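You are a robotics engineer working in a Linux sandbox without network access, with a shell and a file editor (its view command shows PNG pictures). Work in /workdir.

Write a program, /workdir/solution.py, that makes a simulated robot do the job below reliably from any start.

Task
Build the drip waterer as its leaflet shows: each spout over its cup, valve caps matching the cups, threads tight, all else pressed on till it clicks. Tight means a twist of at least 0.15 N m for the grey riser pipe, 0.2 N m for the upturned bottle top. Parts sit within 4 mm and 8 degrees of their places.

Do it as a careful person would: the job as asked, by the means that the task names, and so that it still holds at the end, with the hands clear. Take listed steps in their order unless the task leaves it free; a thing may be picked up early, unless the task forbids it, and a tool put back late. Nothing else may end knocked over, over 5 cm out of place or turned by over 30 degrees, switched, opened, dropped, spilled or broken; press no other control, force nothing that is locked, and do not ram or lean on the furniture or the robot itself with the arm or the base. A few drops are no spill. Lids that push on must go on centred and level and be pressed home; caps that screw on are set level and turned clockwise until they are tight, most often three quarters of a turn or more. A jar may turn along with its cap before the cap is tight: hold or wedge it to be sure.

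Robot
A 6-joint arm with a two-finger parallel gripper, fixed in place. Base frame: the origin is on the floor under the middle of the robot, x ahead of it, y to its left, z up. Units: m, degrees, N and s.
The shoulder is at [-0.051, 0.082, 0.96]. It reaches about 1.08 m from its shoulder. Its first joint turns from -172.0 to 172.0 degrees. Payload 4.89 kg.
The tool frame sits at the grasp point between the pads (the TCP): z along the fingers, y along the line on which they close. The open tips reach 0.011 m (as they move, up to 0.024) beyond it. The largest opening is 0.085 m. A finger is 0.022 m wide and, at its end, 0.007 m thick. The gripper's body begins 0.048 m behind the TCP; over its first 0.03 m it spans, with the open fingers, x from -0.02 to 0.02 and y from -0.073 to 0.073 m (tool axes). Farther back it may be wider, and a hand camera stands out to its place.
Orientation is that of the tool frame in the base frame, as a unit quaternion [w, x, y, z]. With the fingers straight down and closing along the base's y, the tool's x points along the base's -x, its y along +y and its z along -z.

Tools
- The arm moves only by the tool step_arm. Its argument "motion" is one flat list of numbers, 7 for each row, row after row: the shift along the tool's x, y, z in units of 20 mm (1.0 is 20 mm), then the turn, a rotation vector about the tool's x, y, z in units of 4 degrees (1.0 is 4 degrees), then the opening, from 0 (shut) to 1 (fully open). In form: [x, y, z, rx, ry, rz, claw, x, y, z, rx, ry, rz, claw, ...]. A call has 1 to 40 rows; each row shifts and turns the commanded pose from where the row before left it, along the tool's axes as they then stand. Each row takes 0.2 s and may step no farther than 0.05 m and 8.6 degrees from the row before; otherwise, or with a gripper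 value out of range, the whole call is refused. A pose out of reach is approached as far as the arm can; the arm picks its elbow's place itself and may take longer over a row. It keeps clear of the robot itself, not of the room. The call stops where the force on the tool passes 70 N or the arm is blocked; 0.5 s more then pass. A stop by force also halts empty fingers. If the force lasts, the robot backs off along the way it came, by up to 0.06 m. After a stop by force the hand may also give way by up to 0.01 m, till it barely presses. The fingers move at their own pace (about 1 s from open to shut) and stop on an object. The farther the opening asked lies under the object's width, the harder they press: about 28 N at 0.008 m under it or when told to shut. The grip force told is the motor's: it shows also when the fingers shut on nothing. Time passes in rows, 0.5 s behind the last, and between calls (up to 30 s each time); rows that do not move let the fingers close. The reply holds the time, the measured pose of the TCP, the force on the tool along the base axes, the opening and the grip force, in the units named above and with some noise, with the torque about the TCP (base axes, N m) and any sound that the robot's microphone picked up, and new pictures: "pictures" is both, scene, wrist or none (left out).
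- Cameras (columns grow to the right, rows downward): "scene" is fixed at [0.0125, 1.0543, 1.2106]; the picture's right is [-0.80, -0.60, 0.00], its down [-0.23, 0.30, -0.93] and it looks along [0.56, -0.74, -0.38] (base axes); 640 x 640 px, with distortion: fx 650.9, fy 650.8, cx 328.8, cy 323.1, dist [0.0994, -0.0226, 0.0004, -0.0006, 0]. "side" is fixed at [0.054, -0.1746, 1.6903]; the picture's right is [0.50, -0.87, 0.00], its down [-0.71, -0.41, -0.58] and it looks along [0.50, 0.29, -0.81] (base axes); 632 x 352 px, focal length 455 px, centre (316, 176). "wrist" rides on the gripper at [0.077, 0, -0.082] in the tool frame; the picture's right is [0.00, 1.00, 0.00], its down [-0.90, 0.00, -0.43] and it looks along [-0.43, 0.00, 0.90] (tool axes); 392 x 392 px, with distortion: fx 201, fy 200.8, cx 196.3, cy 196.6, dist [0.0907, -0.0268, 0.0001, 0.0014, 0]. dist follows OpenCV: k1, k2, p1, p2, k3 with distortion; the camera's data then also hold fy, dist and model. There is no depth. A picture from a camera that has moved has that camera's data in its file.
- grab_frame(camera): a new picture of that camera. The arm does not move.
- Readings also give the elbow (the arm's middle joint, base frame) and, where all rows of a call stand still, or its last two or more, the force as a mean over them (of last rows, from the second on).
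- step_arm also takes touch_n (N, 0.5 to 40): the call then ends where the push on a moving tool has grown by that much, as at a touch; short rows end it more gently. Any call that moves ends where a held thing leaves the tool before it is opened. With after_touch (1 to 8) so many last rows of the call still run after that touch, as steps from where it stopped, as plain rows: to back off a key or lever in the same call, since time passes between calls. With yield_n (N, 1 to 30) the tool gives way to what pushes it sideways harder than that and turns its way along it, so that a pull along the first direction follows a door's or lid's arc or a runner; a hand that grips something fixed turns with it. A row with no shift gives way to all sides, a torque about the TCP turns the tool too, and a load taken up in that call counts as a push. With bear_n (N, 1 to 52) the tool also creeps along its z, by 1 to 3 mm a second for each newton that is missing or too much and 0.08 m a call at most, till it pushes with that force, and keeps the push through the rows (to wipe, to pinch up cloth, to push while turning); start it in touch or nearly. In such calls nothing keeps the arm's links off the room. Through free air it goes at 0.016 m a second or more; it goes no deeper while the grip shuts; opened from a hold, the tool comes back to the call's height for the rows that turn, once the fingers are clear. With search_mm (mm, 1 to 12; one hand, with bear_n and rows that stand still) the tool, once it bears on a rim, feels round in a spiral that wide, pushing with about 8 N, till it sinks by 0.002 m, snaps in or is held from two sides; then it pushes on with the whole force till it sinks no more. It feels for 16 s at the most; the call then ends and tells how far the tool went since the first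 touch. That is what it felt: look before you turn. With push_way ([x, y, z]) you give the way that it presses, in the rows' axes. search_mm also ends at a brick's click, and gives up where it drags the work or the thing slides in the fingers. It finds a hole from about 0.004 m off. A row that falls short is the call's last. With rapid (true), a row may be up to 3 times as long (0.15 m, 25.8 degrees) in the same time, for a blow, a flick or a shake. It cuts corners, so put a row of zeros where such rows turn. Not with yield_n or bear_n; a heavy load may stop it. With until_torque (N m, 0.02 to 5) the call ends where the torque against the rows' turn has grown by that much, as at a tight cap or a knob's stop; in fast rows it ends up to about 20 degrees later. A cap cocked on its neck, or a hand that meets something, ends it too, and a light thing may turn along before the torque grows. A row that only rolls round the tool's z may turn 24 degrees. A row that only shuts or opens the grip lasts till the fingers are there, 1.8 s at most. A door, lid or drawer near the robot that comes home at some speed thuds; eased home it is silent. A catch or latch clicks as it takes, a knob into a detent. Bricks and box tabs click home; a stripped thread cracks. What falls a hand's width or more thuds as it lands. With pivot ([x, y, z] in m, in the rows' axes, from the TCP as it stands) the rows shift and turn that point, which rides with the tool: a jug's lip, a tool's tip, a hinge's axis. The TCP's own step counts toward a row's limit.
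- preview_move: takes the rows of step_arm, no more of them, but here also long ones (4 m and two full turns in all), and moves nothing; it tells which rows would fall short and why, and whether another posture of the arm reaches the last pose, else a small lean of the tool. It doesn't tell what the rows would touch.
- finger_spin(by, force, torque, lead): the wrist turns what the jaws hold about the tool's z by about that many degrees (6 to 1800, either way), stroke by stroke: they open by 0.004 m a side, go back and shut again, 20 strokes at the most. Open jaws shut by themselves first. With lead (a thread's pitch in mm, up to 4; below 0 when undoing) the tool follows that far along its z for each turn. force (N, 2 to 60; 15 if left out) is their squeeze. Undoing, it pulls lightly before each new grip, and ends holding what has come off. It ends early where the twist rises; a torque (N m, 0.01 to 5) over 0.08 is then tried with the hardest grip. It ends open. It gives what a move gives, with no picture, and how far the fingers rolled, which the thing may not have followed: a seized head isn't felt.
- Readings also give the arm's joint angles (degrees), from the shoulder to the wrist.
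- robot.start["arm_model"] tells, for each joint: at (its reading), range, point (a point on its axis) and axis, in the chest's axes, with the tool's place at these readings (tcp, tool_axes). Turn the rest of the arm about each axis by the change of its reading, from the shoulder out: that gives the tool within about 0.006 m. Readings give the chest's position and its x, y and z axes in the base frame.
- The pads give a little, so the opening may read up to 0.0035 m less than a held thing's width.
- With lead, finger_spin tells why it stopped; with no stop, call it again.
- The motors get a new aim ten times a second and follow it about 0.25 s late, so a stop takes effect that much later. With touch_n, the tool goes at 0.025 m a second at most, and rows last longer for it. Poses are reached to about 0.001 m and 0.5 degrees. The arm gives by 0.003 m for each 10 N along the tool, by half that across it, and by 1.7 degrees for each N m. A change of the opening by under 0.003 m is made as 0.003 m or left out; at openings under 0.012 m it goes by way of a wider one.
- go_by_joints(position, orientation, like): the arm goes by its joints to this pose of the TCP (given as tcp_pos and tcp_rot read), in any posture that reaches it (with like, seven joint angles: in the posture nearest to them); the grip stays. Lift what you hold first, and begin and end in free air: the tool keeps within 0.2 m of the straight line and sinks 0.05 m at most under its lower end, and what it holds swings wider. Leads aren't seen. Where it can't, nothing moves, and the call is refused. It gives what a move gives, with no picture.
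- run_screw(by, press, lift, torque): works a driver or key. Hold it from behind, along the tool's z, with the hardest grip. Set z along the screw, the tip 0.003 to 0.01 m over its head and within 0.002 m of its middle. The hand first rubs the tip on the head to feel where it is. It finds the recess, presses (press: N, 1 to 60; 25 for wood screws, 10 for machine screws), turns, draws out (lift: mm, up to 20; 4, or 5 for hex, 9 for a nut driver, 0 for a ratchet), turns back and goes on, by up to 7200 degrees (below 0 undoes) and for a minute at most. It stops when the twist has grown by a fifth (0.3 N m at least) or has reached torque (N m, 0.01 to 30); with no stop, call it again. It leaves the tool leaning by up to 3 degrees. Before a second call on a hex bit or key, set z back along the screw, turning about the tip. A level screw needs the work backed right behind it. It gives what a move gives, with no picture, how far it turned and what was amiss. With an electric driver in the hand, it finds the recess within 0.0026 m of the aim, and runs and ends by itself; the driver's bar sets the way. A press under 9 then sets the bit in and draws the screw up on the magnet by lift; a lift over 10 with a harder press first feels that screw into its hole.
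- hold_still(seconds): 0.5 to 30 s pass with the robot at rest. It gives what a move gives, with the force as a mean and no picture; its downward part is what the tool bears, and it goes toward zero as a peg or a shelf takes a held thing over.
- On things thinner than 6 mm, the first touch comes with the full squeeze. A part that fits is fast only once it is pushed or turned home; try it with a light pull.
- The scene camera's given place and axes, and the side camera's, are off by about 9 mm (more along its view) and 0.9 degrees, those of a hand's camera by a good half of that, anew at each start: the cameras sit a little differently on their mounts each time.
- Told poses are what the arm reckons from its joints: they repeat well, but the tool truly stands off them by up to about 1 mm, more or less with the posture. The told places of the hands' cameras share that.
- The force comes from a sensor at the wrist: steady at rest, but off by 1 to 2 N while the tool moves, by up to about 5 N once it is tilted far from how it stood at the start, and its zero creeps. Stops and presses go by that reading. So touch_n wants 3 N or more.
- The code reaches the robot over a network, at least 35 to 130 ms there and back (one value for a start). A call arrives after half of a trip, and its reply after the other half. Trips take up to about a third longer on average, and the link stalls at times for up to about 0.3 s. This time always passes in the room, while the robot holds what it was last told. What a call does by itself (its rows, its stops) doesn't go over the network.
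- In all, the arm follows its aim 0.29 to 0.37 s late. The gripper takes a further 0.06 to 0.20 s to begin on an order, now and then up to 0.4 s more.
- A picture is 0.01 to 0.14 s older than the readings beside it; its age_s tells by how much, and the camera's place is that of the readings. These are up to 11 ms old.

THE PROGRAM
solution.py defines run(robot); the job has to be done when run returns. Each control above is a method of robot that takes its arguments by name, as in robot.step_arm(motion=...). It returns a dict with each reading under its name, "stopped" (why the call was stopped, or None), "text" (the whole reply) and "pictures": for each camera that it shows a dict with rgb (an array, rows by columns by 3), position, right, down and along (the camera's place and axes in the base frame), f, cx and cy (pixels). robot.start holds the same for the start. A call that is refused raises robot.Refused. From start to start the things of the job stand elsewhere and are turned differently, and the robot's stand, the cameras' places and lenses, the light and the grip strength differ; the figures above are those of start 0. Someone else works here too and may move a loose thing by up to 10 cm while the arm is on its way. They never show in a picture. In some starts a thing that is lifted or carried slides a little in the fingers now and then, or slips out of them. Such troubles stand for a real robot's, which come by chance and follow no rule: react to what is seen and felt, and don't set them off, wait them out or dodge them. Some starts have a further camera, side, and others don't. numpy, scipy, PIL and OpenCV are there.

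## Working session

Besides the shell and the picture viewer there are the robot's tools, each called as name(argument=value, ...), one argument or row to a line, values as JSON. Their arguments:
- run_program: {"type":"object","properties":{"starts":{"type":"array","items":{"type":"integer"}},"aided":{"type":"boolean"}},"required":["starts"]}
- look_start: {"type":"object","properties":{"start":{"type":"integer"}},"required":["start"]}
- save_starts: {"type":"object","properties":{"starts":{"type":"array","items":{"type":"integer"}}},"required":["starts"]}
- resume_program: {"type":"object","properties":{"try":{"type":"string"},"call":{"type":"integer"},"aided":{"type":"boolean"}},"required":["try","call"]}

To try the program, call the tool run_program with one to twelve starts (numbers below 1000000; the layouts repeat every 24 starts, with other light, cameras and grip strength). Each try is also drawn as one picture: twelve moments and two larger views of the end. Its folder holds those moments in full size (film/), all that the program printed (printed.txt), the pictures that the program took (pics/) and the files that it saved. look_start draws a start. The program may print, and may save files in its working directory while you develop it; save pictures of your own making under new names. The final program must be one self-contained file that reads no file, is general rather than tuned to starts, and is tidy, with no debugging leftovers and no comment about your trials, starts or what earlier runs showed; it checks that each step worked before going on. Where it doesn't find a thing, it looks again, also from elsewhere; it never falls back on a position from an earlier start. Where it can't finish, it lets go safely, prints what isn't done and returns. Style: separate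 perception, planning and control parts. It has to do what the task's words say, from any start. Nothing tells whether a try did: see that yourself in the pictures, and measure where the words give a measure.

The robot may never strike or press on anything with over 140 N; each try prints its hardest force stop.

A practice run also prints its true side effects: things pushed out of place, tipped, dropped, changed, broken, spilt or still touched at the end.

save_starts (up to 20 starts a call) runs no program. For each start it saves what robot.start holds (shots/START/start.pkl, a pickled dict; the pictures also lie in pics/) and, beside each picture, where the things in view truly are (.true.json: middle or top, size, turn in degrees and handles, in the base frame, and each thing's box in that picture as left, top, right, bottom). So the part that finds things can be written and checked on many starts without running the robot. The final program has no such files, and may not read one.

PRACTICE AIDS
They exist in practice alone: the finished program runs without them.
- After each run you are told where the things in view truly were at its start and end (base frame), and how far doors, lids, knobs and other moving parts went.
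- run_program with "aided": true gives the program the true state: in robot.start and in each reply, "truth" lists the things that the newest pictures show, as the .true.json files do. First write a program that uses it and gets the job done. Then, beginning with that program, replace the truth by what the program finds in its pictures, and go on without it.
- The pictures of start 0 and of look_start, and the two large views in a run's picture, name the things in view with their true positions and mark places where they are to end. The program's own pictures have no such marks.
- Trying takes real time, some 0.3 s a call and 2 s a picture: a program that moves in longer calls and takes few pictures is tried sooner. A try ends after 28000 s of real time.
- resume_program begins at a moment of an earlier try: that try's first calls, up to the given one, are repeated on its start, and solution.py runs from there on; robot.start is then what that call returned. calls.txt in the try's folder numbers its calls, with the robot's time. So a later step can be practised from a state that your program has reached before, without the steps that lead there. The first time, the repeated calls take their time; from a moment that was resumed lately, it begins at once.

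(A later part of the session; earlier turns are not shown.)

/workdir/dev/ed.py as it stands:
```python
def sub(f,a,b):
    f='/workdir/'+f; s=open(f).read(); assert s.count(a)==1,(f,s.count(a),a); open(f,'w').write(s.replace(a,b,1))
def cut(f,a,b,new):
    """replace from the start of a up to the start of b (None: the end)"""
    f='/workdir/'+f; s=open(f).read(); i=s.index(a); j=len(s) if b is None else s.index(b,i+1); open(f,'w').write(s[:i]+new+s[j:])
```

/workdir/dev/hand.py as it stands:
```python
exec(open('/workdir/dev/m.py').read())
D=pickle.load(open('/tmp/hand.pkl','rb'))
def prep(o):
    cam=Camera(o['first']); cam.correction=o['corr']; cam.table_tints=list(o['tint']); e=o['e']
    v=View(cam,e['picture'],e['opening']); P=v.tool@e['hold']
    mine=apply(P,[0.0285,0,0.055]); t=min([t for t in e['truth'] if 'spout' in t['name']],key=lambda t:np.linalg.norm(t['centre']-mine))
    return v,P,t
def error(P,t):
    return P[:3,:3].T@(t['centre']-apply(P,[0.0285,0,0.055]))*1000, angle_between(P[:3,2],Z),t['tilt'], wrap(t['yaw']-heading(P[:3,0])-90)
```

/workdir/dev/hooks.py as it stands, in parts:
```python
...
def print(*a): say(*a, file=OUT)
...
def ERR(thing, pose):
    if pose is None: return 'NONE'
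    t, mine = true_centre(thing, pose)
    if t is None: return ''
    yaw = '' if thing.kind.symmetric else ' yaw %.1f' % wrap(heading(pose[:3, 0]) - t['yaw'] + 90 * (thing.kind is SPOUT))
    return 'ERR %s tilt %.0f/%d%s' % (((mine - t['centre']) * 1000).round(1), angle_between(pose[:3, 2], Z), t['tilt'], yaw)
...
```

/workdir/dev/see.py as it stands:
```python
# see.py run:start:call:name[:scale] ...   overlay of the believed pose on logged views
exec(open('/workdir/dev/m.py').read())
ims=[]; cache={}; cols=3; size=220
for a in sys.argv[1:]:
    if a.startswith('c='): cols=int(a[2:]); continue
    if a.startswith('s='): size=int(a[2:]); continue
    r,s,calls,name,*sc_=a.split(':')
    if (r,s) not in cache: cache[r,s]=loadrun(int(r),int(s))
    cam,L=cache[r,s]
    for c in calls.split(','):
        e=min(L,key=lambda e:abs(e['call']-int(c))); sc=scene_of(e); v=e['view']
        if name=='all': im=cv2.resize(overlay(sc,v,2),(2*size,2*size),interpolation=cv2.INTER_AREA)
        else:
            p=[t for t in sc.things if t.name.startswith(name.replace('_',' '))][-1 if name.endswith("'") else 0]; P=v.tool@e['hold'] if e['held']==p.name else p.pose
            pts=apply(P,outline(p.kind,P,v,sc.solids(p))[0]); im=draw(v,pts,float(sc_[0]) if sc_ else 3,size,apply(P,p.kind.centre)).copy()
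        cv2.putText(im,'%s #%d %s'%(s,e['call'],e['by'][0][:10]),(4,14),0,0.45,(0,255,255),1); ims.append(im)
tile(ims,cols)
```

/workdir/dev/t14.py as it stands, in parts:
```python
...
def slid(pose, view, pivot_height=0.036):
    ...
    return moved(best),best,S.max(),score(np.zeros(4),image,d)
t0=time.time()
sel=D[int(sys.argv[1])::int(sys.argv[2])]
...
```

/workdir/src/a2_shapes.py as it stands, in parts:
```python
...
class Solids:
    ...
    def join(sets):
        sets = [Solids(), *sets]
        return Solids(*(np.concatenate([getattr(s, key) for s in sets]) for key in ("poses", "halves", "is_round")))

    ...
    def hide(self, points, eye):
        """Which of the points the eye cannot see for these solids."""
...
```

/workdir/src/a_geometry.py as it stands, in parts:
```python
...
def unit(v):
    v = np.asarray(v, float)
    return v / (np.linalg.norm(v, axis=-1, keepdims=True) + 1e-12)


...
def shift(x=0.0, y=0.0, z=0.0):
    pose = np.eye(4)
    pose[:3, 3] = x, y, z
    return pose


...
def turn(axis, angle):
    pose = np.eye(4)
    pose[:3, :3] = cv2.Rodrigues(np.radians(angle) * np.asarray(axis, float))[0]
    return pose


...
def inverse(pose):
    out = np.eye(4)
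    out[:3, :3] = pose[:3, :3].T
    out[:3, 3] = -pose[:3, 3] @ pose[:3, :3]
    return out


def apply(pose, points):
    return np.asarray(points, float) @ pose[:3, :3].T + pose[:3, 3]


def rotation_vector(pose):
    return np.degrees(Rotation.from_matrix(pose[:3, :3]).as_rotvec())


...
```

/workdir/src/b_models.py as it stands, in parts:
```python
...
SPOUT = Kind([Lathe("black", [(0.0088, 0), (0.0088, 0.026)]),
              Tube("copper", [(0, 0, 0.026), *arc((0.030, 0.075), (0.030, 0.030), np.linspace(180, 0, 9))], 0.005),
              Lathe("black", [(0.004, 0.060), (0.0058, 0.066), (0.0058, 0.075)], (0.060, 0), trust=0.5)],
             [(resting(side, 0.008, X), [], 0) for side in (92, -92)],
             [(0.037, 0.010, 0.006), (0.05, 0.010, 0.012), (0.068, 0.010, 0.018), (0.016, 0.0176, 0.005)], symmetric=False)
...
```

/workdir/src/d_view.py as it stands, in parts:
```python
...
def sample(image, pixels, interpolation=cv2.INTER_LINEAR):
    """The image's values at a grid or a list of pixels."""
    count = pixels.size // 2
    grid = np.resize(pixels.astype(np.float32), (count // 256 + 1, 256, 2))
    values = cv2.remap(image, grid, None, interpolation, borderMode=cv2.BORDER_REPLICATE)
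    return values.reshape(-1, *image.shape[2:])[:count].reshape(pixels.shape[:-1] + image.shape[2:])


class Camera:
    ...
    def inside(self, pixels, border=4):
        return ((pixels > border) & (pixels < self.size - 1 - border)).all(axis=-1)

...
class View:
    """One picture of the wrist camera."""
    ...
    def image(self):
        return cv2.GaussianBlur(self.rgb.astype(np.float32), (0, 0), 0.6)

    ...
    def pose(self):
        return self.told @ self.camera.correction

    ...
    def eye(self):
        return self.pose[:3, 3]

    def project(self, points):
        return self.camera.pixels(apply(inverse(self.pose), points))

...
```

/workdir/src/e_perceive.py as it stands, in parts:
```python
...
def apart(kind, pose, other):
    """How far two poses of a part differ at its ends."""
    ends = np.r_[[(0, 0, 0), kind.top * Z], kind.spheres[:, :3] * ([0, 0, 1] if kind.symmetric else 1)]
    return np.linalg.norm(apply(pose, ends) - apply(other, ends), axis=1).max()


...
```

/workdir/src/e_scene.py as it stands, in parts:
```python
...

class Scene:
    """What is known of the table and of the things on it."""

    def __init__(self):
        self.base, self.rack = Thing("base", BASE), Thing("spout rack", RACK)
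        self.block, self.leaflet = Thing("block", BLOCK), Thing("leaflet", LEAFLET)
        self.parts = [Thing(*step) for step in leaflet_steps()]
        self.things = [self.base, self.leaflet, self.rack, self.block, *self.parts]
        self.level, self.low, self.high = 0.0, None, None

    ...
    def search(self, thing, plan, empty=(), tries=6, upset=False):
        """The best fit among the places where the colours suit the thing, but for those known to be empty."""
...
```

```bash
cd /workdir; python - <<'E'
s=open('dev/t14.py').read()
s=s[:s.index('t0=time.time()')]
s+='''
for o in D[int(sys.argv[1])::int(sys.argv[2])]:
    G=inverse(o['e']['hold'])
    if G[0,0]<0.7 or o['snap'] is None: continue
    v,P,t=prep(o); off,_,tilt,yaw=error(P,t); Q,x,s,s0=slid(P,v); off2,mt,_,yaw2=error(Q,t)
    v0=View(v.camera,o['snap']['picture'],o['snap']['opening']); Q0,x0,s1,_=slid(v0.tool@o['snap']['hold'],v0)
    m=lambda A,B:(inverse(A)@B)[:3,3]*1000
    print(o['key'],'y %.1f'%G[0,1],'true',off.round(1),tilt,'%.1f'%yaw,'| x',x.round(1),'diff',(x-x0).round(1),'mouth abs',m(P,Q).round(1),'diff',m(v.tool@inverse(v0.tool)@Q0,Q).round(1),'%.2f %.2f'%(s,s1))
'''
open('dev/t15.py','w').write(s)
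E
(python dev/t15.py 0 2 > /tmp/a.txt & python dev/t15.py 1 2 > /tmp/b.txt; wait); cat /tmp/a.txt /tmp/b.txt | sort | sed 's/  */ /g' | awk 'NR%2==0 || /\] ([3-9]|[12][0-9]) /'
```

```text
(23, 0, 422) y 0.3 true [0.9 0.5 0.2] 1 1.3 | x [ 1.8 0.7 1. -0.8] diff [ 1. 1.2 -0.1 -0.8] mouth abs [ 1.2 0.3 -1.8] diff [ 1.5 0.4 -1. ] 0.53 0.38
(23, 0, 474) y -0.0 true [ 0.9 1. -0.5] 1 1.5 | x [-1.2 -3.3 1.1 0.6] diff [ 0.2 -0.1 0. -0. ] mouth abs [-2.5 0. 1.2] diff [-0.1 0. -0.2] 0.63 0.45
(23, 17, 341) y 0.3 true [0.2 0.4 1.4] 1 -0.8 | x [ 0.3 1.7 -0.6 -0.5] diff [ 0.9 0.6 -0.2 0.1] mouth abs [ 1.5 0.4 -0.3] diff [ 0.3 0.1 -0.9] 0.47 0.32
(23, 17, 451) y -0.5 true [ 2. -0.5 -1.6] 3 -0.8 | x [-0.1 -4.1 -0.6 0.3] diff [-0.1 -4. -0.5 0.9] mouth abs [-2.5 1.4 0.2] diff [-2.9 1.7 0.2] 0.57 0.52
(23, 18, 361) y -0.3 true [-0.3 0.1 2.2] 0 -0.9 | x [ 1.1 2.1 -1.7 -0.3] diff [ 0.1 -0.1 0.4 -0. ] mouth abs [ 1.6 -0.4 -1. ] diff [-0. 0. -0.1] 0.52 0.26
(23, 19, 472) y 0.5 true [ 2.7 -1.4 -0.1] 0 -0.8 | x [ 0.2 -0.4 -0.7 -0. ] diff [-0.4 -0.4 0.3 0.2] mouth abs [-0.2 -0.1 -0.2] diff [-0.4 -0.3 0.4] 0.53 0.52
(23, 19, 528) y 0.3 true [ 1.1 -2.7 1. ] 1 -2.7 | x [ 0.8 2.7 -3. -0.7] diff [ 1.2 0.2 -0.2 -0.2] mouth abs [ 2.3 0.6 -0.7] diff [ 0.3 0.1 -1.2] 0.49 0.34
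(23, 22, 344) y 0.5 true [ 1. -0.4 -3.7] 4 0.2 | x [ 3. -2.8 0.7 -0.5] diff [ 1.8 -3.2 -1. -0.3] mouth abs [-1.3 -0.7 -2.9] diff [-1.7 -0.9 -1.7] 0.58 0.31
(23, 22, 399) y -0.0 true [ 1.5 -0.4 1.3] 1 0.8 | x [-2.1 -3.1 0.9 -0.3] diff [ 0.1 0.5 -0. -1. ] mouth abs [-1.6 0. 2.2] diff [ 1.3 -0. -0.1] 0.56 0.40
(23, 29, 339) y -0.3 true [ 1. -0.4 0.6] 1 -0.6 | x [ 1.1 0.3 -0.9 -0.3] diff [0.1 0.2 0.1 0. ] mouth abs [ 0.5 -0.1 -1.1] diff [ 0.1 -0. -0.1] 0.48 0.32
(23, 3, 329) y 0.5 true [ 1.4 0.2 -0.1] 1 -0.3 | x [-0.3 -1.3 -0.1 -0.2] diff [ 0. 0. -0. 0.1] mouth abs [-0.5 -0.3 0.3] diff [-0.1 -0.1 -0. ] 0.56 0.52
(23, 3, 384) y 0.3 true [ 1. 0.2 -0.2] 1 0.6 | x [ 0.7 -0. 0.5 0.5] diff [-0.1 -0.9 -0.2 0.8] mouth abs [-0.5 -0.1 -0.7] diff [-1.3 -0.3 0.1] 0.50 0.41
(23, 36, 376) y -0.3 true [ 0.4 0.9 -0.5] 1 -0.3 | x [ 2.3 1.1 -0.5 -0.4] diff [ 1.6 1.4 0. -0.2] mouth abs [ 1.1 -0.3 -2.3] diff [ 1.2 -0.3 -1.5] 0.44 0.44
(23, 36, 429) y -0.3 true [-0.1 1.6 0.1] 1 0.3 | x [ 0.9 0.7 0.1 -0.4] diff [ 0.2 0.3 -0.3 -0.1] mouth abs [ 0.8 -0.2 -0.9] diff [ 0.2 -0.1 -0.2] 0.50 0.32
(23, 4, 345) y 0.3 true [-0. 0.5 0.8] 1 2.4 | x [ 1.1 1.9 2.5 -1.2] diff [ 1.3 1.6 -0.1 -0.7] mouth abs [ 2.3 0.6 -1. ] diff [ 1.6 0.4 -1.2] 0.49 0.37
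(23, 4, 452) y -0.0 true [-0.3 -0.1 -0.3] 0 -0.5 | x [-0.1 -1.5 -0.3 0.1] diff [ 0.5 -0.4 -0.5 0.1] mouth abs [-1. 0. 0.1] diff [-0.4 0. -0.5] 0.62 0.56
(27, 19, 393) y 0.3 true [ 1.7 -2.6 2.5] 1 -1.9 | x [ 0.1 2.6 -2.2 -0.4] diff [ 1.8 0.5 -0.5 0.2] mouth abs [ 1.9 0.5 -0.1] diff [ 0.1 0. -1.8] 0.47 0.35
(27, 19, 445) y -0.0 true [ 1.6 -0.8 0.1] 0 0.5 | x [-0.7 -1.6 -0.1 0. ] diff [ 0. -1. 0.1 0.2] mouth abs [-1. -0. 0.7] diff [-0.7 -0. -0. ] 0.50 0.38
(27, 73, 336) y 0.5 true [ 1.2 -0.5 -6.4] 4 -3.9 | x [ 3.7 -7. -4.3 0.3] diff [ 3.8 -7. -5. 0.7] mouth abs [-4.4 -2.5 -3.4] diff [-4.8 -2.7 -3.5] 0.56 0.55
(27, 73, 362) y 0.3 true [-0.5 0.4 1.2] 1 1.0 | x [ 0.5 -0.2 0.6 -0.4] diff [ 0.8 0.2 -0.5 -0.5] mouth abs [ 0.2 0.1 -0.5] diff [ 0.6 0.2 -0.8] 0.46 0.32
(27, 73, 415) y -0.0 true [-1.5 0.7 1.9] 1 -0.0 | x [-0.5 -0.2 -0.9 -0.2] diff [ 1.4 1.9 0.1 -0.9] mouth abs [ 0.1 -0. 0.5] diff [ 2.1 0. -1.4] 0.45 0.33
(27, 74, 356) y 0.3 true [0.6 0.8 1. ] 1 0.7 | x [-0.9 -0.2 0.7 -0.7] diff [-0.1 0.3 0.1 -0.5] mouth abs [0.6 0.2 0.9] diff [0.6 0.2 0.1] 0.48 0.33
(27, 74, 409) y 0.0 true [ 1.5 1.2 -0.1] 2 0.6 | x [-2. -3.6 0.9 0. ] diff [ 0.2 0.8 0.3 -1.8] mouth abs [-2.1 0. 2.1] diff [ 2.3 -0. -0.2] 0.59 0.45
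(27, 77, 407) y -0.3 true [ 2.4 -0.9 0.3] 1 0.4 | x [ 0.4 -1.6 0. -0.1] diff [-0.1 -0.5 0.3 0.4] mouth abs [-0.9 0.2 -0.4] diff [-0.7 0.2 0.1] 0.55 0.47
(27, 78, 379) y 0.5 true [0.4 0.7 0.4] 1 0.7 | x [-0.3 -1. 0.8 -0.1] diff [ 0.2 0.3 0.1 -0.1] mouth abs [-0.4 -0.3 0.3] diff [ 0.2 0.1 -0.2] 0.45 0.46
(27, 78, 431) y 0.3 true [ 1.9 -0.1 -0.5] 4 -0.4 | x [ 0.5 -1.7 -0.2 -0.3] diff [ 1.3 -2.6 -0.2 0.7] mouth abs [-0.7 -0.2 -0.5] diff [-2.3 -0.6 -1.2] 0.42 0.23
(27, 78, 466) y -0.0 true [ 2.3 -0.1 -1.7] 4 -0.3 | x [-1.7 -6.3 -0.2 0. ] diff [-0.7 -4.4 0.1 -0. ] mouth abs [-3.8 0. 1.9] diff [-2.6 -0. 0.8] 0.56 0.40
(27, 79, 325) y 0.5 true [ 2.7 0.5 -2.2] 4 -0.0 | x [ 0.9 -2.1 0.1 -1.3] diff [ 1.3 -0.6 0.2 -1.2] mouth abs [-0. -0. -0.9] diff [ 0.7 0.4 -1.3] 0.60 0.51
(27, 79, 377) y 0.3 true [ 0.9 0.2 -0.4] 1 1.0 | x [ 1.6 1.5 1. -0.2] diff [ 0.7 0.3 -0.2 0.1] mouth abs [ 1.1 0.3 -1.6] diff [ 0.1 0. -0.7] 0.51 0.34
(27, 81, 348) y 0.5 true [-0.1 0.1 0.8] 1 0.4 | x [-1.7 -1.8 0.4 0. ] diff [-0.9 -1.4 -0.1 0.9] mouth abs [-1. -0.6 1.7] diff [-1.5 -0.8 0.9] 0.53 0.44
(27, 81, 401) y 0.3 true [0.8 0. 0.4] 1 0.3 | x [-0.1 -1.5 -0.1 -0. ] diff [-0.5 -0.6 0.3 0. ] mouth abs [-0.9 -0.2 0.1] diff [-0.4 -0.1 0.5] 0.39 0.25
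(27, 82, 444) y 0.5 true [1. 0.8 0.1] 1 -0.1 | x [ 1.8 0. -0.1 -0.6] diff [-0.4 -0.6 -0.1 0. ] mouth abs [ 0.5 0.3 -1.8] diff [-0.4 -0.2 0.4] 0.61 0.48
(27, 82, 496) y 0.3 true [ 1.1 -0.1 0.4] 1 -1.7 | x [ 2.9 0.9 -1.9 -0.3] diff [0.8 0.3 0.3 0.1] mouth abs [ 0.9 0.2 -2.9] diff [ 0.2 0. -0.8] 0.49 0.33
(27, 85, 345) y 0.5 true [1.9 0.2 1.2] 1 0.4 | x [-1.4 -1.9 -0.2 -0.1] diff [ 0.4 -0.1 -0.1 -0.1] mouth abs [-0.9 -0.5 1.4] diff [ 0. 0. -0.4] 0.56 0.44
(27, 85, 398) y 0.3 true [ 1. -0.9 1. ] 1 -0.8 | x [ 0.6 -0.2 -0.4 -0.2] diff [ 0. -0.3 0.2 0.2] mouth abs [ 0.1 0. -0.6] diff [-0.3 -0.1 -0. ] 0.49 0.36
(27, 87, 343) y 0.5 true [1.4 0.2 0.7] 1 0.5 | x [-0.7 -1. 0.9 -0.3] diff [-0.3 -0.3 0.1 0.3] mouth abs [-0.2 -0.1 0.7] diff [-0.4 -0.2 0.3] 0.58 0.54
(27, 87, 396) y 0.3 true [ 1.9 0.1 -0.2] 2 -0.4 | x [ 1.6 0.3 -0.3 -1. ] diff [ 1.1 1.2 -0.1 -0.3] mouth abs [ 1.1 0.3 -1.6] diff [ 1. 0.3 -1. ] 0.49 0.38
(27, 95, 374) y 0.5 true [ 1. -0. 1.9] 1 1.2 | x [-0.3 -0.6 1.5 -0.4] diff [-1.1 -0.8 -0.5 0.3] mouth abs [0. 0. 0.3] diff [-0.7 -0.4 1.1] 0.59 0.50
(27, 95, 427) y 0.3 true [ 0.7 -0.2 2.3] 0 1.2 | x [-1.3 -0.2 1.1 0. ] diff [-0.1 0.3 -0.3 -0. ] mouth abs [-0.1 -0. 1.3] diff [0.2 0. 0.1] 0.57 0.42
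(28, 100, 341) y 0.5 true [0.2 0.7 0.9] 1 0.7 | x [-0.6 -0.6 0.7 -0.1] diff [-0.5 -0.9 -0.1 0.8] mouth abs [-0.2 -0.1 0.6] diff [-1.2 -0.7 0.5] 0.56 0.51
(28, 100, 394) y 0.3 true [ 0.9 1. -0.9] 4 0.4 | x [ 2.6 -0.7 0.3 -1.1] diff [ 2.7 -0.4 0.1 -0.5] mouth abs [ 0.6 0.2 -2.6] diff [ 0.2 0.1 -2.7] 0.45 0.30
(28, 102, 340) y 0.5 true [ 0.5 0.4 -2.9] 3 1.5 | x [ 2.9 -1.5 2.1 -0.5] diff [ 1.7 -1.2 1.6 -0.2] mouth abs [-0.5 -0.3 -2.9] diff [-0.5 -0.3 -1.7] 0.61 0.57
(28, 102, 393) y 0.3 true [ 2.2 0.4 -2.1] 5 -0.4 | x [ 1.8 -4.2 -0.1 -0.5] diff [ 1.6 -3.5 -0.6 -0.3] mouth abs [-2.2 -0.6 -1.8] diff [-1.9 -0.5 -1.5] 0.45 0.33
(28, 104, 359) y -0.3 true [ 0.7 -0.5 0.2] 1 -0.0 | x [ 1.8 0.7 0.4 -0.7] diff [ 1.8 1.6 0.3 -0.4] mouth abs [ 1.1 -0.3 -1.8] diff [ 1.4 -0.4 -1.8] 0.51 0.55
(28, 104, 411) y -0.3 true [-0.1 -0.3 -0.2] 1 -0.6 | x [ 1.5 0.5 -0.3 -0.6] diff [ 0.4 0.3 -0.4 -0.2] mouth abs [ 0.9 -0.2 -1.5] diff [ 0.4 -0.1 -0.4] 0.57 0.43
(28, 107, 350) y 0.5 true [ 1.7 0.7 -1.5] 5 0.4 | x [ 2.8 -2.8 0.1 -0.6] diff [ 1.9 -3.5 -1.1 0.1] mouth abs [-1.1 -0.6 -2.8] diff [-2.2 -1.2 -1.9] 0.59 0.48
(28, 107, 411) y 0.3 true [ 1.3 -0.6 0.2] 1 -0.4 | x [ 2.1 1.3 -0.8 -0.4] diff [ 1. 0.6 0.3 -0. ] mouth abs [ 1.2 0.3 -2.1] diff [ 0.4 0.1 -1. ] 0.54 0.33
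(28, 108, 346) y -0.3 true [ 7.2 -2.2 -12.7] 16 0.8 | x [ 3.1 -18.6 1.6 -1.8] diff [ 2.9 -18.8 1.1 -1.5] mouth abs [-10.4 2.8 -1.7] diff [-10.8 3. -1.3] 0.51 0.51
(28, 108, 376) y -0.3 true [ 7.2 -0.5 -14.5] 21 2.7 | x [ 1.5 -24.6 4.6 -0.2] diff [ 1.2 -24.8 4. 0.1] mouth abs [-14.9 4. 1.8] diff [-15.3 4.2 2.2] 0.50 0.51
(28, 108, 424) y -0.3 true [ 5.9 0.5 -12.9] 19 4.7 | x [ 1.1 -21.7 6. 0.2] diff [ 0.9 -22. 5.4 0.5] mouth abs [-13.5 3.6 1.6] diff [-13.8 3.8 1.9] 0.48 0.51
(28, 108, 596) y -0.3 true [ 4.9 -0.3 -11.8] 6 2.4 | x [ 8.4 -10. 2.7 -0.9] diff [ 7.2 -10. 4.4 -0.9] mouth abs [-6.6 1.8 -7.9] diff [-6.6 1.6 -6.7] 0.47 0.32
(28, 110, 362) y 0.3 true [-0.5 0.8 0.5] 1 1.0 | x [ 1. 1.8 1.9 -0.5] diff [ 0.1 -0. -0.1 -0. ] mouth abs [ 1.6 0.4 -1. ] diff [ 0. 0. -0.1] 0.53 0.33
(28, 110, 414) y -0.0 true [1.4 0.7 1.6] 1 0.3 | x [-2.4 -2.9 0.5 0. ] diff [-0.3 -0.7 -0.1 -0.1] mouth abs [-1.7 0. 2.5] diff [-0.3 0. 0.4] 0.59 0.38
(28, 112, 365) y 0.3 true [0.9 0.5 1.1] 1 -0.4 | x [ 0.5 -1. -0.5 -0.2] diff [ 1.6 -0.4 -0.3 0.4] mouth abs [-0.4 -0.1 -0.5] diff [-0.6 -0.2 -1.6] 0.51 0.28
(28, 112, 391) y 0.3 true [ 1.7 0.6 -2.1] 4 -0.4 | x [ 2.6 -1.6 -0.1 -1.2] diff [ 2.4 -0.3 0.3 -1.1] mouth abs [ 0.1 0. -2.6] diff [ 0.8 0.2 -2.4] 0.50 0.30
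(28, 112, 417) y -0.0 true [ 1.2 0.2 -2.4] 6 -0.4 | x [-0.6 -6.2 -0.4 -0. ] diff [-0. -5.2 0.8 -0.1] mouth abs [-3.8 0. 0.8] diff [-3.2 -0.1 0.2] 0.65 0.43
(28, 112, 447) y -0.0 true [ 2.1 -0. -3.2] 7 -0.8 | x [ 1.3 -6.5 -0.5 -0. ] diff [ 1.8 -5.5 0.7 -0.1] mouth abs [-4.2 -0. -1. ] diff [-3.5 -0.1 -1.6] 0.68 0.43
(28, 115, 335) y 0.5 true [0.8 1. 0.6] 2 0.3 | x [-1.4 -1.9 0.2 -0.1] diff [-0.7 -0.6 0.2 0.3] mouth abs [-0.9 -0.5 1.4] diff [-0.6 -0.3 0.7] 0.53 0.42
(28, 115, 387) y 0.3 true [1.1 0.4 0.9] 1 0.4 | x [ 0.3 -0.4 0. -0.9] diff [ 0.6 1.1 0.5 -0.8] mouth abs [ 0.6 0.2 -0.3] diff [ 1.4 0.4 -0.6] 0.45 0.28
(28, 119, 359) y 0.5 true [-0.9 0.5 0.9] 1 0.3 | x [-0.8 -0.8 0.2 -0.3] diff [-0.8 -0.6 -0.1 0.1] mouth abs [-0.2 -0.1 0.8] diff [-0.4 -0.2 0.8] 0.49 0.47
(28, 119, 411) y 0.3 true [-1.5 -0.6 -0. ] 1 -2.0 | x [ 1.1 0.9 -1.7 -0.4] diff [-1.3 -0.6 1.1 -0. ] mouth abs [ 0.9 0.3 -1.1] diff [-0.4 -0.1 1.3] 0.38 0.23
(28, 96, 341) y 0.5 true [-0.8 0.7 0.1] 1 0.3 | x [ 0.6 -0.8 0.1 -0.1] diff [-0.5 -0.6 0. 0.5] mouth abs [-0.4 -0.2 -0.6] diff [-0.8 -0.5 0.5] 0.59 0.57
(28, 96, 399) y 0.3 true [-0.8 1.1 0.2] 1 1.2 | x [ 2.9 1.2 0.6 -0.2] diff [ 1.6 1.3 -0.4 -0.6] mouth abs [ 1. 0.3 -2.9] diff [ 1.5 0.4 -1.6] 0.49 0.35
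(28, 99, 367) y 0.5 true [-0.9 0.1 0.3] 1 0.8 | x [ 0.3 -0.3 0.9 -0.2] diff [-0.2 -0.3 -0. 0.1] mouth abs [-0. -0. -0.3] diff [-0.3 -0.2 0.2] 0.46 0.41
(28, 99, 420) y 0.3 true [-0.7 0.6 -0.4] 1 0.7 | x [ 1.2 -0.2 0.6 0.1] diff [-16.8 6.3 1.6 0.6] mouth abs [-0.2 -0. -1.2] diff [ 3.4 1. 17. ] 0.43 0.26
(28, 99, 446) y -0.0 true [ 1.9 0.6 -2.6] 6 0.5 | x [-1.5 -7.7 0.2 -0. ] diff [ 0.2 -5.1 -0.4 0. ] mouth abs [-4.6 0. 1.8] diff [-3.1 0. -0.1] 0.47 0.41
```

```bash
cd /workdir; python dev/see.py 28:108:482,485,488,491,504,507:red_cup\'s:3.5 c=3 s=300; cat dev/t10.py
```

```text
# candidates for the caps in the survey
exec(open('/workdir/dev/m.py').read())
exec(open('/workdir/dev/hooks.py').read().split('def true_centre')[1].join(['def true_centre','']).split('class Spy')[0])
for a in sys.argv[1:]:
    r,s,name=a.split(':'); r,s=int(r),int(s)
    cam,L=loadrun(r,s); n=[i for i,e in enumerate(L) if e['poses'][4] is not None][0]
    TRUTH=[t for e in L[:n] for t in e['truth']]
    V=[e['view'] for e in L[:n]]; sc=scene_of(L[n]); p=[t for t in sc.parts if t.name.startswith(name.replace('_',' '))][0]
    print(a,'table',sc.low,sc.high); plan=sc.plan_view(V,0.003)
    t,_=true_centre(p,p.pose); P=shift(*t['centre'][:2],sc.level); print('true',t['centre'],len(sc.views_of(p,P,V)),round(sc.refine(p,P,sc.views_of(p,P,V))[0],2),agreement(p.kind,P,sc.views_of(p,P,V),sc.solids(p)))
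    for score,pose in plan.candidates(p.kind,sc.level,sc.solids(p),12):
        row=sc.refine(p,pose,sc.views_of(p,pose,V)); print('  ',round(score,2),pose[:2,3].round(3),round(row[0],2),np.round(agreement(p.kind,row[1],row[2],sc.solids(p)),2))
    col=p.kind.shapes[0].colour; ims=[cv2.cvtColor(np.uint8(255*m),cv2.COLOR_GRAY2RGB) for m in (plan.share(col,sc.level+0.012),plan.slim_share(col,sc.level+0.012,p.kind.width))]
    ij=np.int32((t['centre'][:2]-plan.grid[0,0,:2])/0.003)
    for im in ims: cv2.circle(im,(int(ij[1]),int(ij[0])),10,(255,0,0),1)
    IM=globals().get('IM',[])+[np.hstack(ims)]
w=max(i.shape[1] for i in IM); cv2.imwrite('v/a.png',np.vstack([np.pad(i,((0,4),(0,w-i.shape[1]),(0,0))) for i in IM])[...,::-1])
```

View /workdir/v/a.png

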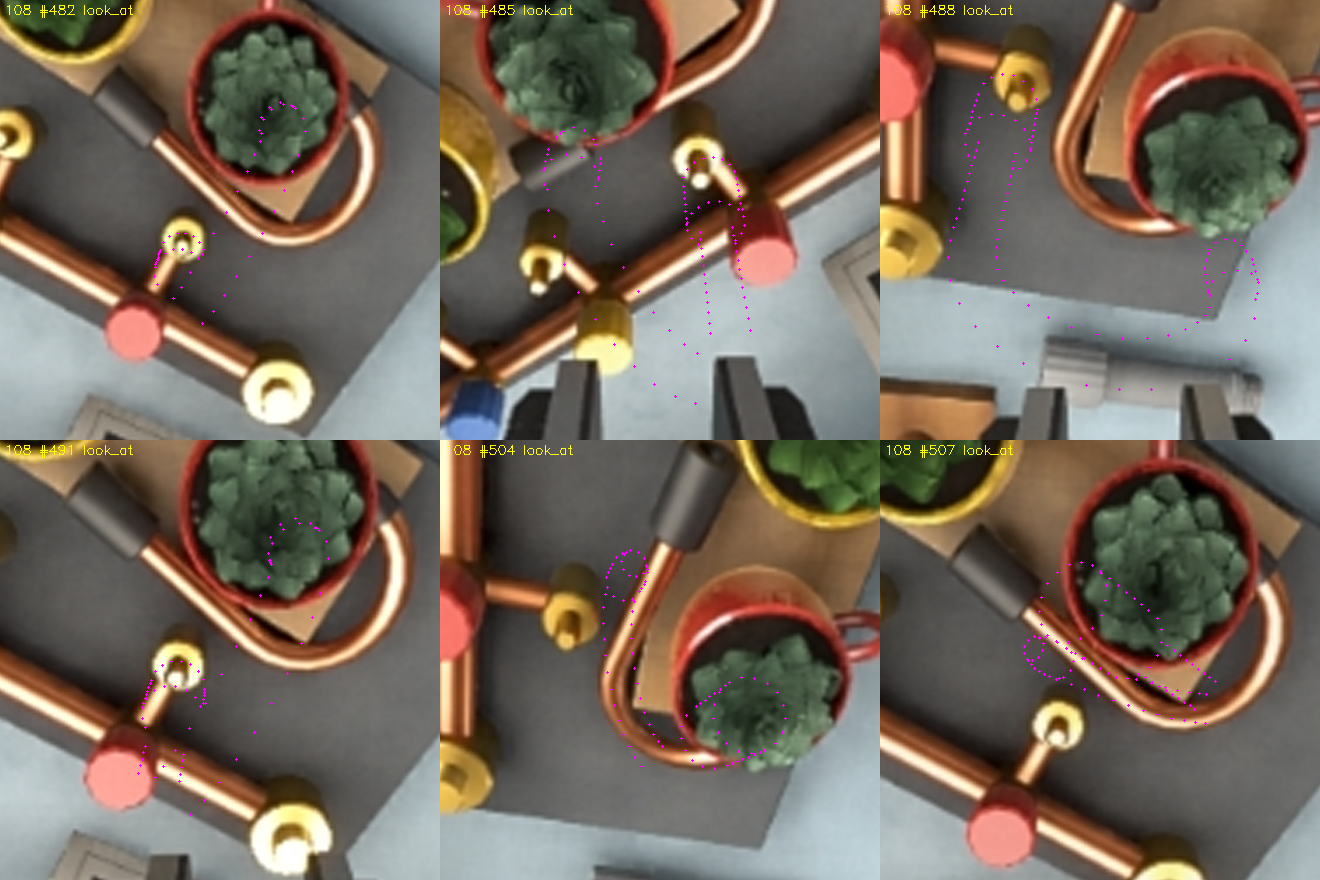

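```bash
cd /workdir; python - <<'E'
import glob,re,numpy as np
good=[];bad=[]
for f in glob.glob('runs/02[3-8]_start*/debug.txt'):
    for l in open(f):
        m=re.search(r'confirm .*?spout (\d\.\d+) moved .*? ERR \[(.*?)\] tilt (\d+)/(\d+)',l)
        if m:
            e=max(abs(float(x)) for x in m[2].split()); (good if e<3.5 else bad).append((float(m[1]),int(m[4])>20))
for lying in (0,1):
    print(lying,'good',np.percentile([q for q,l in good if l==lying],[0,2,5,10,50]),sum(l==lying for q,l in good), sorted(q for q,l in good if l==lying)[:12])
print('bad',sorted(q for q,l in bad)[-20:])
E
```

```text
0 good [0.5  0.62 0.63 0.65 0.7 ] 152 [0.5, 0.57, 0.62, 0.62, 0.62, 0.63, 0.63, 0.63, 0.63, 0.64, 0.64, 0.64]
1 good [0.46   0.4728 0.492  0.524  0.57  ] 9 [0.46, 0.54, 0.55, 0.56, 0.57, 0.58, 0.58, 0.58, 0.59]
bad [0.42, 0.42, 0.42, 0.43, 0.43, 0.43, 0.43, 0.43, 0.43, 0.43, 0.43, 0.43, 0.44, 0.44, 0.44, 0.44, 0.44, 0.46, 0.46, 0.48]
```

```bash
cd /workdir; cp -r src /tmp/src_bak4; python - <<'E'
exec(open('dev/ed.py').read())
sub('src/e_scene.py','''class Scene:
    """What is known''','''def bend_shows(pose, view, redness, reach):
    """Up to 1, how much of the rim of the spout's tube has copper within it and none without, at that reach."""
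    tube, angles = SPOUT.shapes[1], np.arange(16)[:, None] * np.pi / 8
    beads = apply(pose, tube.points)
    rays, distances = unit(beads - view.eye), np.linalg.norm(beads - view.eye, axis=1)
    up = unit(np.cross(rays, view.tool[:3, 1]))
    out = (up[:, None] * np.cos(angles) + np.cross(rays, up)[:, None] * np.sin(angles)).reshape(-1, 3)
    rim = np.repeat(beads, len(angles), axis=0) + tube.radius * out
    free = (unit(rim - view.eye) @ rays.T < np.cos(0.96 * tube.radius / distances)).all(axis=1)
    pixels = view.project(rim[free])
    step = reach * unit(view.project(rim[free] + 1e-4 * out[free]) - pixels)
    seen = view.camera.inside(pixels) & ~view.hand.hide(rim[free], view.eye)
    drops = sample(redness, pixels - step) - sample(redness, pixels + step)
    return np.clip(drops / 0.1, -0.3, 1)[seen].sum() / (seen.sum() + 15)


def slid_spout(pose, view):
    """The pose of a held spout if its bend, close before the camera, shows that it has moved in the fingers."""
    pivot, closing, usual = shift(z=0.036), view.tool[:3, 1] @ pose[:3, :3], np.array([0.007, 7, 4])
    red, green, random = view.image[..., 0], view.image[..., 1], np.random.default_rng(0)

    def moved(slide, nod, spin):
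        return pose @ pivot @ turn(closing, nod) @ turn(Z, spin) @ shift(z=-slide) @ inverse(pivot)

    guesses = random.normal([0.7, 0, 0], [1, 1.3, 1], (400, 3))
    for spread in np.geomspace(0.4, 0.02, 12):
        reach = 1 + 10 * spread
        redness = cv2.GaussianBlur(np.clip((red - green) / (red + green + 10), 0, 0.2), (0, 0), 0.6 * reach)
        scores = [bend_shows(moved(*guess * usual), view, redness, reach) - 0.01 * np.abs(guess).sum()
                  for guess in guesses]
        best = guesses[np.argsort(scores)[::-1][:10]]
        guesses = np.r_[best, random.normal(np.repeat(best, 6, axis=0), spread)]
    found = moved(*best[0] * usual)
    DEBUG("in hand", (best[0] * usual * [1000, 1, 1]).round(1), round(max(scores), 2), round(apart(SPOUT, pose, found) * 1000, 1))
    return found if max(scores) > 0.3 and apart(SPOUT, pose, found) > 0.0055 else None


class Scene:
    """What is known''')
E
cat > dev/t15.py <<'E'
exec(open('/workdir/dev/hand.py').read())
def DEBUG(*a): global last; last=a
for o in D[int(sys.argv[1])::int(sys.argv[2])]:
    G=inverse(o['e']['hold'])
    if G[0,0]<0.7: continue
    v,P,t=prep(o); off,_,tilt,yaw=error(P,t); Q=slid_spout(P,v)
    s='' 
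    if Q is not None: off2,mt,_,yaw2=error(Q,t); s='-> %s tilt %.0f yaw %.1f'%(off2.round(1),mt,yaw2)
    print(o['key'],'y %.1f'%G[0,1],'true',off.round(1),tilt,'%.1f'%yaw,'|',*last[1:],s, 'BIG' if tilt>3 or abs(yaw)>3 or last[2]<0.36 else '')
E
(python dev/t15.py 0 2 > /tmp/a.txt & python dev/t15.py 1 2 > /tmp/b.txt; wait); cat /tmp/a.txt /tmp/b.txt | sort | sed 's/  */ /g' | grep -- '->\|BIG'; cat /tmp/a.txt /tmp/b.txt | wc -l
```

```text
(23, 19, 651) y -0.5 true [ 1.5 -5.1 -2.1] 1 -9.0 | [ 1.6 0.4 -8.9] 0.55 9.7 -> [ 2. -0.4 -0.7] tilt 0 yaw -0.0 BIG
(23, 22, 344) y 0.5 true [ 1. -0.4 -3.7] 4 0.2 | [ 2.7 -3.5 0.5] 0.58 6.6 -> [ 0.1 -1.2 0.5] tilt 4 yaw -0.3 BIG
(27, 73, 336) y 0.5 true [ 1.2 -0.5 -6.4] 4 -3.9 | [ 4. -6.6 -4.2] 0.57 10.8 -> [-0.2 0.7 0.4] tilt 7 yaw 0.4 BIG
(27, 78, 431) y 0.3 true [ 1.9 -0.1 -0.5] 4 -0.4 | [-0.1 -2.6 -0.2] 0.42 3.4 BIG
(27, 78, 466) y -0.0 true [ 2.3 -0.1 -1.7] 4 -0.3 | [-1.6 -6.2 -0.2] 0.56 8.3 -> [ 0.2 0. -0.1] tilt 6 yaw -0.1 BIG
(27, 79, 325) y 0.5 true [ 2.7 0.5 -2.2] 4 -0.0 | [-0.3 -3.8 -0.1] 0.6 5.0 BIG
(28, 100, 394) y 0.3 true [ 0.9 1. -0.9] 4 0.4 | [ 0.8 -3.1 0.2] 0.43 4.8 BIG
(28, 102, 340) y 0.5 true [ 0.5 0.4 -2.9] 3 1.5 | [ 2.8 -2.2 1.8] 0.6 5.6 -> [-0.1 -0.8 0.8] tilt 2 yaw -0.3 
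(28, 102, 393) y 0.3 true [ 2.2 0.4 -2.1] 5 -0.4 | [ 0.9 -5.1 0.1] 0.44 7.4 -> [ 0.7 -0.1 1.3] tilt 5 yaw -0.5 BIG
(28, 107, 350) y 0.5 true [ 1.7 0.7 -1.5] 5 0.4 | [ 2.5 -3.4 -0. ] 0.58 6.2 -> [0.8 0.1 2.6] tilt 4 yaw 0.4 BIG
(28, 108, 346) y -0.3 true [ 7.2 -2.2 -12.7] 16 0.8 | [ 1.4 -19.9 1.5] 0.5 27.2 -> [ 3.1 -1.9 0.2] tilt 20 yaw -1.6 BIG
(28, 108, 376) y -0.3 true [ 7.2 -0.5 -14.5] 21 2.7 | [ 3.7 -24. 3.3] 0.48 33.4 -> [ 2.5 -1. 2.9] tilt 24 yaw -2.0 BIG
(28, 108, 424) y -0.3 true [ 5.9 0.5 -12.9] 19 4.7 | [ 1.7 -21.1 5.5] 0.49 28.3 -> [ 1.7 -1.2 0.3] tilt 21 yaw -2.0 BIG
(28, 108, 596) y -0.3 true [ 4.9 -0.3 -11.8] 6 2.4 | [ 6.6 -10.8 2.3] 0.45 18.9 -> [ 3. -1.1 0.7] tilt 11 yaw -0.3 BIG
(28, 112, 391) y 0.3 true [ 1.7 0.6 -2.1] 4 -0.4 | [ 2.3 -2.9 -0.5] 0.48 5.6 -> [0.9 0.6 1.7] tilt 3 yaw 0.1 BIG
(28, 112, 417) y -0.0 true [ 1.2 0.2 -2.4] 6 -0.4 | [-0.5 -6.3 -0.4] 0.65 8.4 -> [-0.8 0.4 0.3] tilt 6 yaw 0.1 BIG
(28, 112, 447) y -0.0 true [ 2.1 -0. -3.2] 7 -0.8 | [ 0.6 -7.1 -0.4] 0.68 10.1 -> [-0.1 0.2 1. ] tilt 7 yaw -0.4 BIG
(28, 119, 385) y 0.3 true [-1.4 -0.7 -0. ] 1 -1.0 | [ 1.4 0.2 -0.8] 0.35 1.5 BIG
(28, 99, 446) y -0.0 true [ 1.9 0.6 -2.6] 6 0.5 | [-1.5 -7.8 0.3] 0.47 10.2 -> [-0.6 0.5 -0.1] tilt 8 yaw 0.3 BIG
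121
```

```bash
cd /workdir; cat > dev/t15.py <<'E'
exec(open('/workdir/dev/hand.py').read())
from scipy.optimize import minimize
for o in D[int(sys.argv[1])::int(sys.argv[2])]:
    G=inverse(o['e']['hold'])
    if G[0,0]<0.7: continue
    v,P,t=prep(o); off,_,tilt,yaw=error(P,t)
    if tilt<4: continue
    Q=slid_spout(P,v); Q=P if Q is None else Q
    pivot=shift(z=0.036); closing=v.tool[:3,1]@P[:3,:3]; R,Gr=v.image[...,0],v.image[...,1]
    red=cv2.GaussianBlur(np.clip((R-Gr)/(R+Gr+10),0,0.2),(0,0),0.7)
    def moved(x,lat): return P@pivot@shift(*np.cross(closing,Z)*-lat/1000)@turn(closing,x[1])@turn(Z,x[2])@shift(z=-x[0]/1000)@inverse(pivot)
    off_=inverse(P)@Q; x=np.array([ -(inverse(pivot)@off_@pivot)[2,3]*1000, rotation_vector(off_)@closing, rotation_vector(off_)[2]]); out=[]
    for lat in (0,1,2,3,4,5,6,7):
        r=minimize(lambda x:-bend_shows(moved(x,lat),v,red,1.2),x,method='Nelder-Mead',options=dict(initial_simplex=np.r_[[x],x+np.eye(3)*[1,1.2,0.5]],xatol=0.1,fatol=0.003)); x=r.x
        out.append('%d:%.0f/%.2f'%(lat,-x[1],-r.fun))
    s=np.sin(np.radians(tilt)); print(o['key'],'y %.1f'%G[0,1],'true tilt',tilt,'lat %.1f'%(off[0]-19*s+28.5*(1-np.cos(np.radians(tilt)))),'slide %.1f'%(-off[2]-28.5*s),' '.join(out))
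E
(python dev/t15.py 0 2 > /tmp/a.txt & python dev/t15.py 1 2 > /tmp/b.txt; wait); cat /tmp/a.txt /tmp/b.txt | sort
```

```text
(23, 22, 344) y 0.5 true tilt 4 lat -0.3 slide 1.7 0:3/0.59 1:3/0.60 2:2/0.61 3:1/0.55 4:1/0.51 5:-0/0.50 6:-1/0.49 7:-3/0.48
(27, 73, 336) y 0.5 true tilt 4 lat -0.0 slide 4.4 0:7/0.60 1:5/0.63 2:4/0.64 3:3/0.56 4:3/0.49 5:2/0.45 6:0/0.44 7:-2/0.44
(27, 78, 431) y 0.3 true tilt 4 lat 0.6 slide -1.4 0:2/0.42 1:1/0.46 2:0/0.45 3:-0/0.39 4:-1/0.36 5:-1/0.37 6:-2/0.38 7:-3/0.37
(27, 78, 466) y -0.0 true tilt 4 lat 1.0 slide -0.2 0:6/0.58 1:6/0.56 2:5/0.54 3:4/0.52 4:2/0.51 5:2/0.49 6:-2/0.57 7:-4/0.57
(27, 79, 325) y 0.5 true tilt 4 lat 1.4 slide 0.2 0:4/0.61 1:3/0.59 2:3/0.59 3:2/0.59 4:1/0.52 5:-0/0.51 6:-1/0.47 7:-1/0.44
(28, 100, 394) y 0.3 true tilt 4 lat -0.3 slide -1.1 0:3/0.44 1:2/0.45 2:-0/0.50 3:-1/0.46 4:-2/0.45 5:-4/0.47 6:-5/0.45 7:-6/0.45
(28, 102, 393) y 0.3 true tilt 5 lat 0.7 slide -0.4 0:5/0.46 1:3/0.48 2:3/0.47 3:2/0.44 4:1/0.39 5:-2/0.42 6:-2/0.41 7:-3/0.41
(28, 107, 350) y 0.5 true tilt 5 lat 0.2 slide -1.0 0:3/0.59 1:3/0.61 2:3/0.59 3:2/0.57 4:2/0.53 5:1/0.51 6:0/0.49 7:-0/0.48
(28, 108, 346) y -0.3 true tilt 16 lat 3.1 slide 4.9 0:20/0.54 1:19/0.56 2:19/0.57 3:17/0.56 4:16/0.57 5:15/0.57 6:13/0.56 7:12/0.56
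(28, 108, 376) y -0.3 true tilt 21 lat 2.3 slide 4.3 0:24/0.53 1:23/0.55 2:23/0.58 3:22/0.57 4:21/0.55 5:19/0.56 6:18/0.56 7:16/0.56
(28, 108, 424) y -0.3 true tilt 19 lat 1.3 slide 3.7 0:21/0.54 1:21/0.54 2:19/0.55 3:19/0.56 4:18/0.57 5:17/0.56 6:15/0.54 7:13/0.53
(28, 108, 596) y -0.3 true tilt 6 lat 3.0 slide 8.8 0:11/0.48 1:10/0.52 2:9/0.54 3:7/0.57 4:5/0.58 5:4/0.53 6:3/0.49 7:2/0.46
(28, 112, 391) y 0.3 true tilt 4 lat 0.5 slide 0.1 0:3/0.49 1:2/0.52 2:1/0.53 3:0/0.48 4:0/0.45 5:-0/0.45 6:-1/0.45 7:-2/0.44
(28, 112, 417) y -0.0 true tilt 6 lat -0.6 slide -0.6 0:6/0.66 1:5/0.66 2:4/0.64 3:1/0.65 4:1/0.66 5:-0/0.65 6:-3/0.68 7:-4/0.67
(28, 112, 447) y -0.0 true tilt 7 lat -0.0 slide -0.2 0:7/0.69 1:6/0.69 2:5/0.69 3:4/0.67 4:2/0.66 5:-1/0.68 6:-2/0.68 7:-3/0.68
(28, 99, 446) y -0.0 true tilt 6 lat 0.1 slide -0.4 0:8/0.48 1:6/0.48 2:5/0.49 3:4/0.47 4:4/0.44 5:1/0.50 6:-0/0.50 7:-1/0.49
```

```bash
cd /workdir; python - <<'E'
exec(open('dev/ed.py').read())
sub('src/e_scene.py','''    pivot, closing, usual = shift(z=0.036), view.tool[:3, 1] @ pose[:3, :3], np.array([0.007, 7, 4])
''','''    pivot, usual = shift(z=0.036), np.array([0.007, 0.002, 7, 4])
    across, closing, out = view.tool[:3, :3].T @ pose[:3, :3]
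''')
sub('src/e_scene.py','''    def moved(slide, nod, spin):
        return pose @ pivot @ turn(closing, nod) @ turn(Z, spin) @ shift(z=-slide) @ inverse(pivot)

    guesses = random.normal([0.7, 0, 0], [1, 1.3, 1], (400, 3))
    for spread in np.geomspace(0.4, 0.02, 12):''','''    def moved(slide, aside, nod, spin):
        return pose @ pivot @ shift(*slide * out + aside * across) @ turn(closing, nod) @ turn(Z, spin) @ inverse(pivot)

    guesses = random.normal([0.7, 0, 0, 0], [1, 0.3, 1.3, 1], (400, 4))
    for spread in np.geomspace(0.4, 0.03, 16):''')
sub('src/e_scene.py','[1000, 1, 1]','[1000, 1000, 1, 1]')
E
cat > dev/t15.py <<'E'
exec(open('/workdir/dev/hand.py').read())
def DEBUG(*a): global last; last=a
for o in D[int(sys.argv[1])::int(sys.argv[2])]:
    G=inverse(o['e']['hold'])
    if G[0,0]<0.7: continue
    v,P,t=prep(o); off,_,tilt,yaw=error(P,t); Q=slid_spout(P,v)
    s='' 
    if Q is not None: off2,mt,_,yaw2=error(Q,t); s='-> %s tilt %.0f yaw %.1f mouth %.1f true %.1f'%(off2.round(1),mt,yaw2,(inverse(P)@Q)[0,3]*1000,off[0]-55*np.sin(np.radians(tilt))+28.5*(1-np.cos(np.radians(tilt))))
    print(o['key'],'y %.1f'%G[0,1],'true',off.round(1),tilt,'%.1f'%yaw,'|',*last[1:],s, 'BIG' if tilt>3 or abs(yaw)>3 or last[2]<0.36 else '')
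E
(python dev/t15.py 0 2 > /tmp/a.txt & python dev/t15.py 1 2 > /tmp/b.txt; wait); cat /tmp/a.txt /tmp/b.txt | sort | sed 's/  */ /g' | grep -- '->\|BIG'; cat /tmp/a.txt /tmp/b.txt | wc -l
```

```text
(23, 19, 651) y -0.5 true [ 1.5 -5.1 -2.1] 1 -9.0 | [ 2.2 0.6 1.5 -9.3] 0.61 10.2 -> [ 1.4 -0. -0.8] tilt 1 yaw 0.3 mouth 1.8 true 0.5 BIG
(23, 22, 344) y 0.5 true [ 1. -0.4 -3.7] 4 0.2 | [ 3.3 0.1 -2.3 0.7] 0.62 6.2 -> [-0.4 -1.6 0.5] tilt 3 yaw -0.5 mouth -0.6 true -2.8 BIG
(27, 73, 336) y 0.5 true [ 1.2 -0.5 -6.4] 4 -3.9 | [ 6.3 0.5 -3.6 -3.7] 0.64 10.0 -> [-1.3 -0.2 1.1] tilt 4 yaw -0.2 mouth -0.4 true -2.6 BIG
(27, 78, 431) y 0.3 true [ 1.9 -0.1 -0.5] 4 -0.4 | [ 1.3 1.1 -0.5 -0.1] 0.48 2.4 BIG
(27, 78, 466) y -0.0 true [ 2.3 -0.1 -1.7] 4 -0.3 | [-1.8 -0. -6.4 -0.2] 0.59 8.3 -> [ 0.4 0. -0.2] tilt 6 yaw -0.1 mouth -4.0 true -1.5 BIG
(27, 79, 325) y 0.5 true [ 2.7 0.5 -2.2] 4 -0.0 | [ 1.3 1.1 -2.1 -0. ] 0.64 4.4 BIG
(28, 100, 394) y 0.3 true [ 0.9 1. -0.9] 4 0.4 | [3. 1.4 0.1 0.6] 0.5 3.4 BIG
(28, 102, 393) y 0.3 true [ 2.2 0.4 -2.1] 5 -0.4 | [ 3.1 0.7 -2.5 0.2] 0.49 6.4 -> [ 0.1 -0.3 2. ] tilt 2 yaw -0.6 mouth -0.2 true -2.5 BIG
(28, 107, 350) y 0.5 true [ 1.7 0.7 -1.5] 5 0.4 | [ 3.1 0. -2.7 0. ] 0.62 6.2 -> [ 0.3 -0.1 2.7] tilt 3 yaw 0.4 mouth -0.9 true -2.9 BIG
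(28, 108, 346) y -0.3 true [ 7.2 -2.2 -12.7] 16 0.8 | [ 4.1 -0. -18.5 1.7] 0.55 28.2 -> [ 1.5 -1.5 1.6] tilt 18 yaw -1.7 mouth -10.2 true -6.9 BIG
(28, 108, 376) y -0.3 true [ 7.2 -0.5 -14.5] 21 2.7 | [ 8.1 1. -18.9 3.6] 0.53 32.4 -> [-0.8 -0.1 2.9] tilt 19 yaw -1.8 mouth -8.7 true -10.6 BIG
(28, 108, 424) y -0.3 true [ 5.9 0.5 -12.9] 19 4.7 | [ 6.3 0.6 -17.7 5.5] 0.54 28.9 -> [-0.8 -0.3 2. ] tilt 18 yaw -1.6 mouth -8.7 true -10.4 BIG
(28, 108, 596) y -0.3 true [ 4.9 -0.3 -11.8] 6 2.4 | [11.1 0. -5.9 2.2] 0.57 18.1 -> [ 0.7 -0.2 2. ] tilt 6 yaw 0.1 mouth -1.3 true -0.7 BIG
(28, 112, 391) y 0.3 true [ 1.7 0.6 -2.1] 4 -0.4 | [ 3. 0.9 -1.1 0. ] 0.54 4.6 BIG
(28, 112, 417) y -0.0 true [ 1.2 0.2 -2.4] 6 -0.4 | [-0.6 0. -6.3 -0.4] 0.67 8.2 -> [-0.7 0.4 0.1] tilt 6 yaw 0.0 mouth -3.9 true -4.4 BIG
(28, 112, 447) y -0.0 true [ 2.1 -0. -3.2] 7 -0.8 | [ 1.1 0.1 -6.3 -0.5] 0.7 9.5 -> [-0.1 0.2 1.1] tilt 6 yaw -0.3 mouth -3.9 true -4.4 BIG
(28, 99, 446) y -0.0 true [ 1.9 0.6 -2.6] 6 0.5 | [ 0.2 1.9 -5.2 0.4] 0.5 8.8 -> [-1.6 0.4 0.1] tilt 5 yaw 0.1 mouth -1.4 true -3.7 BIG
121
```

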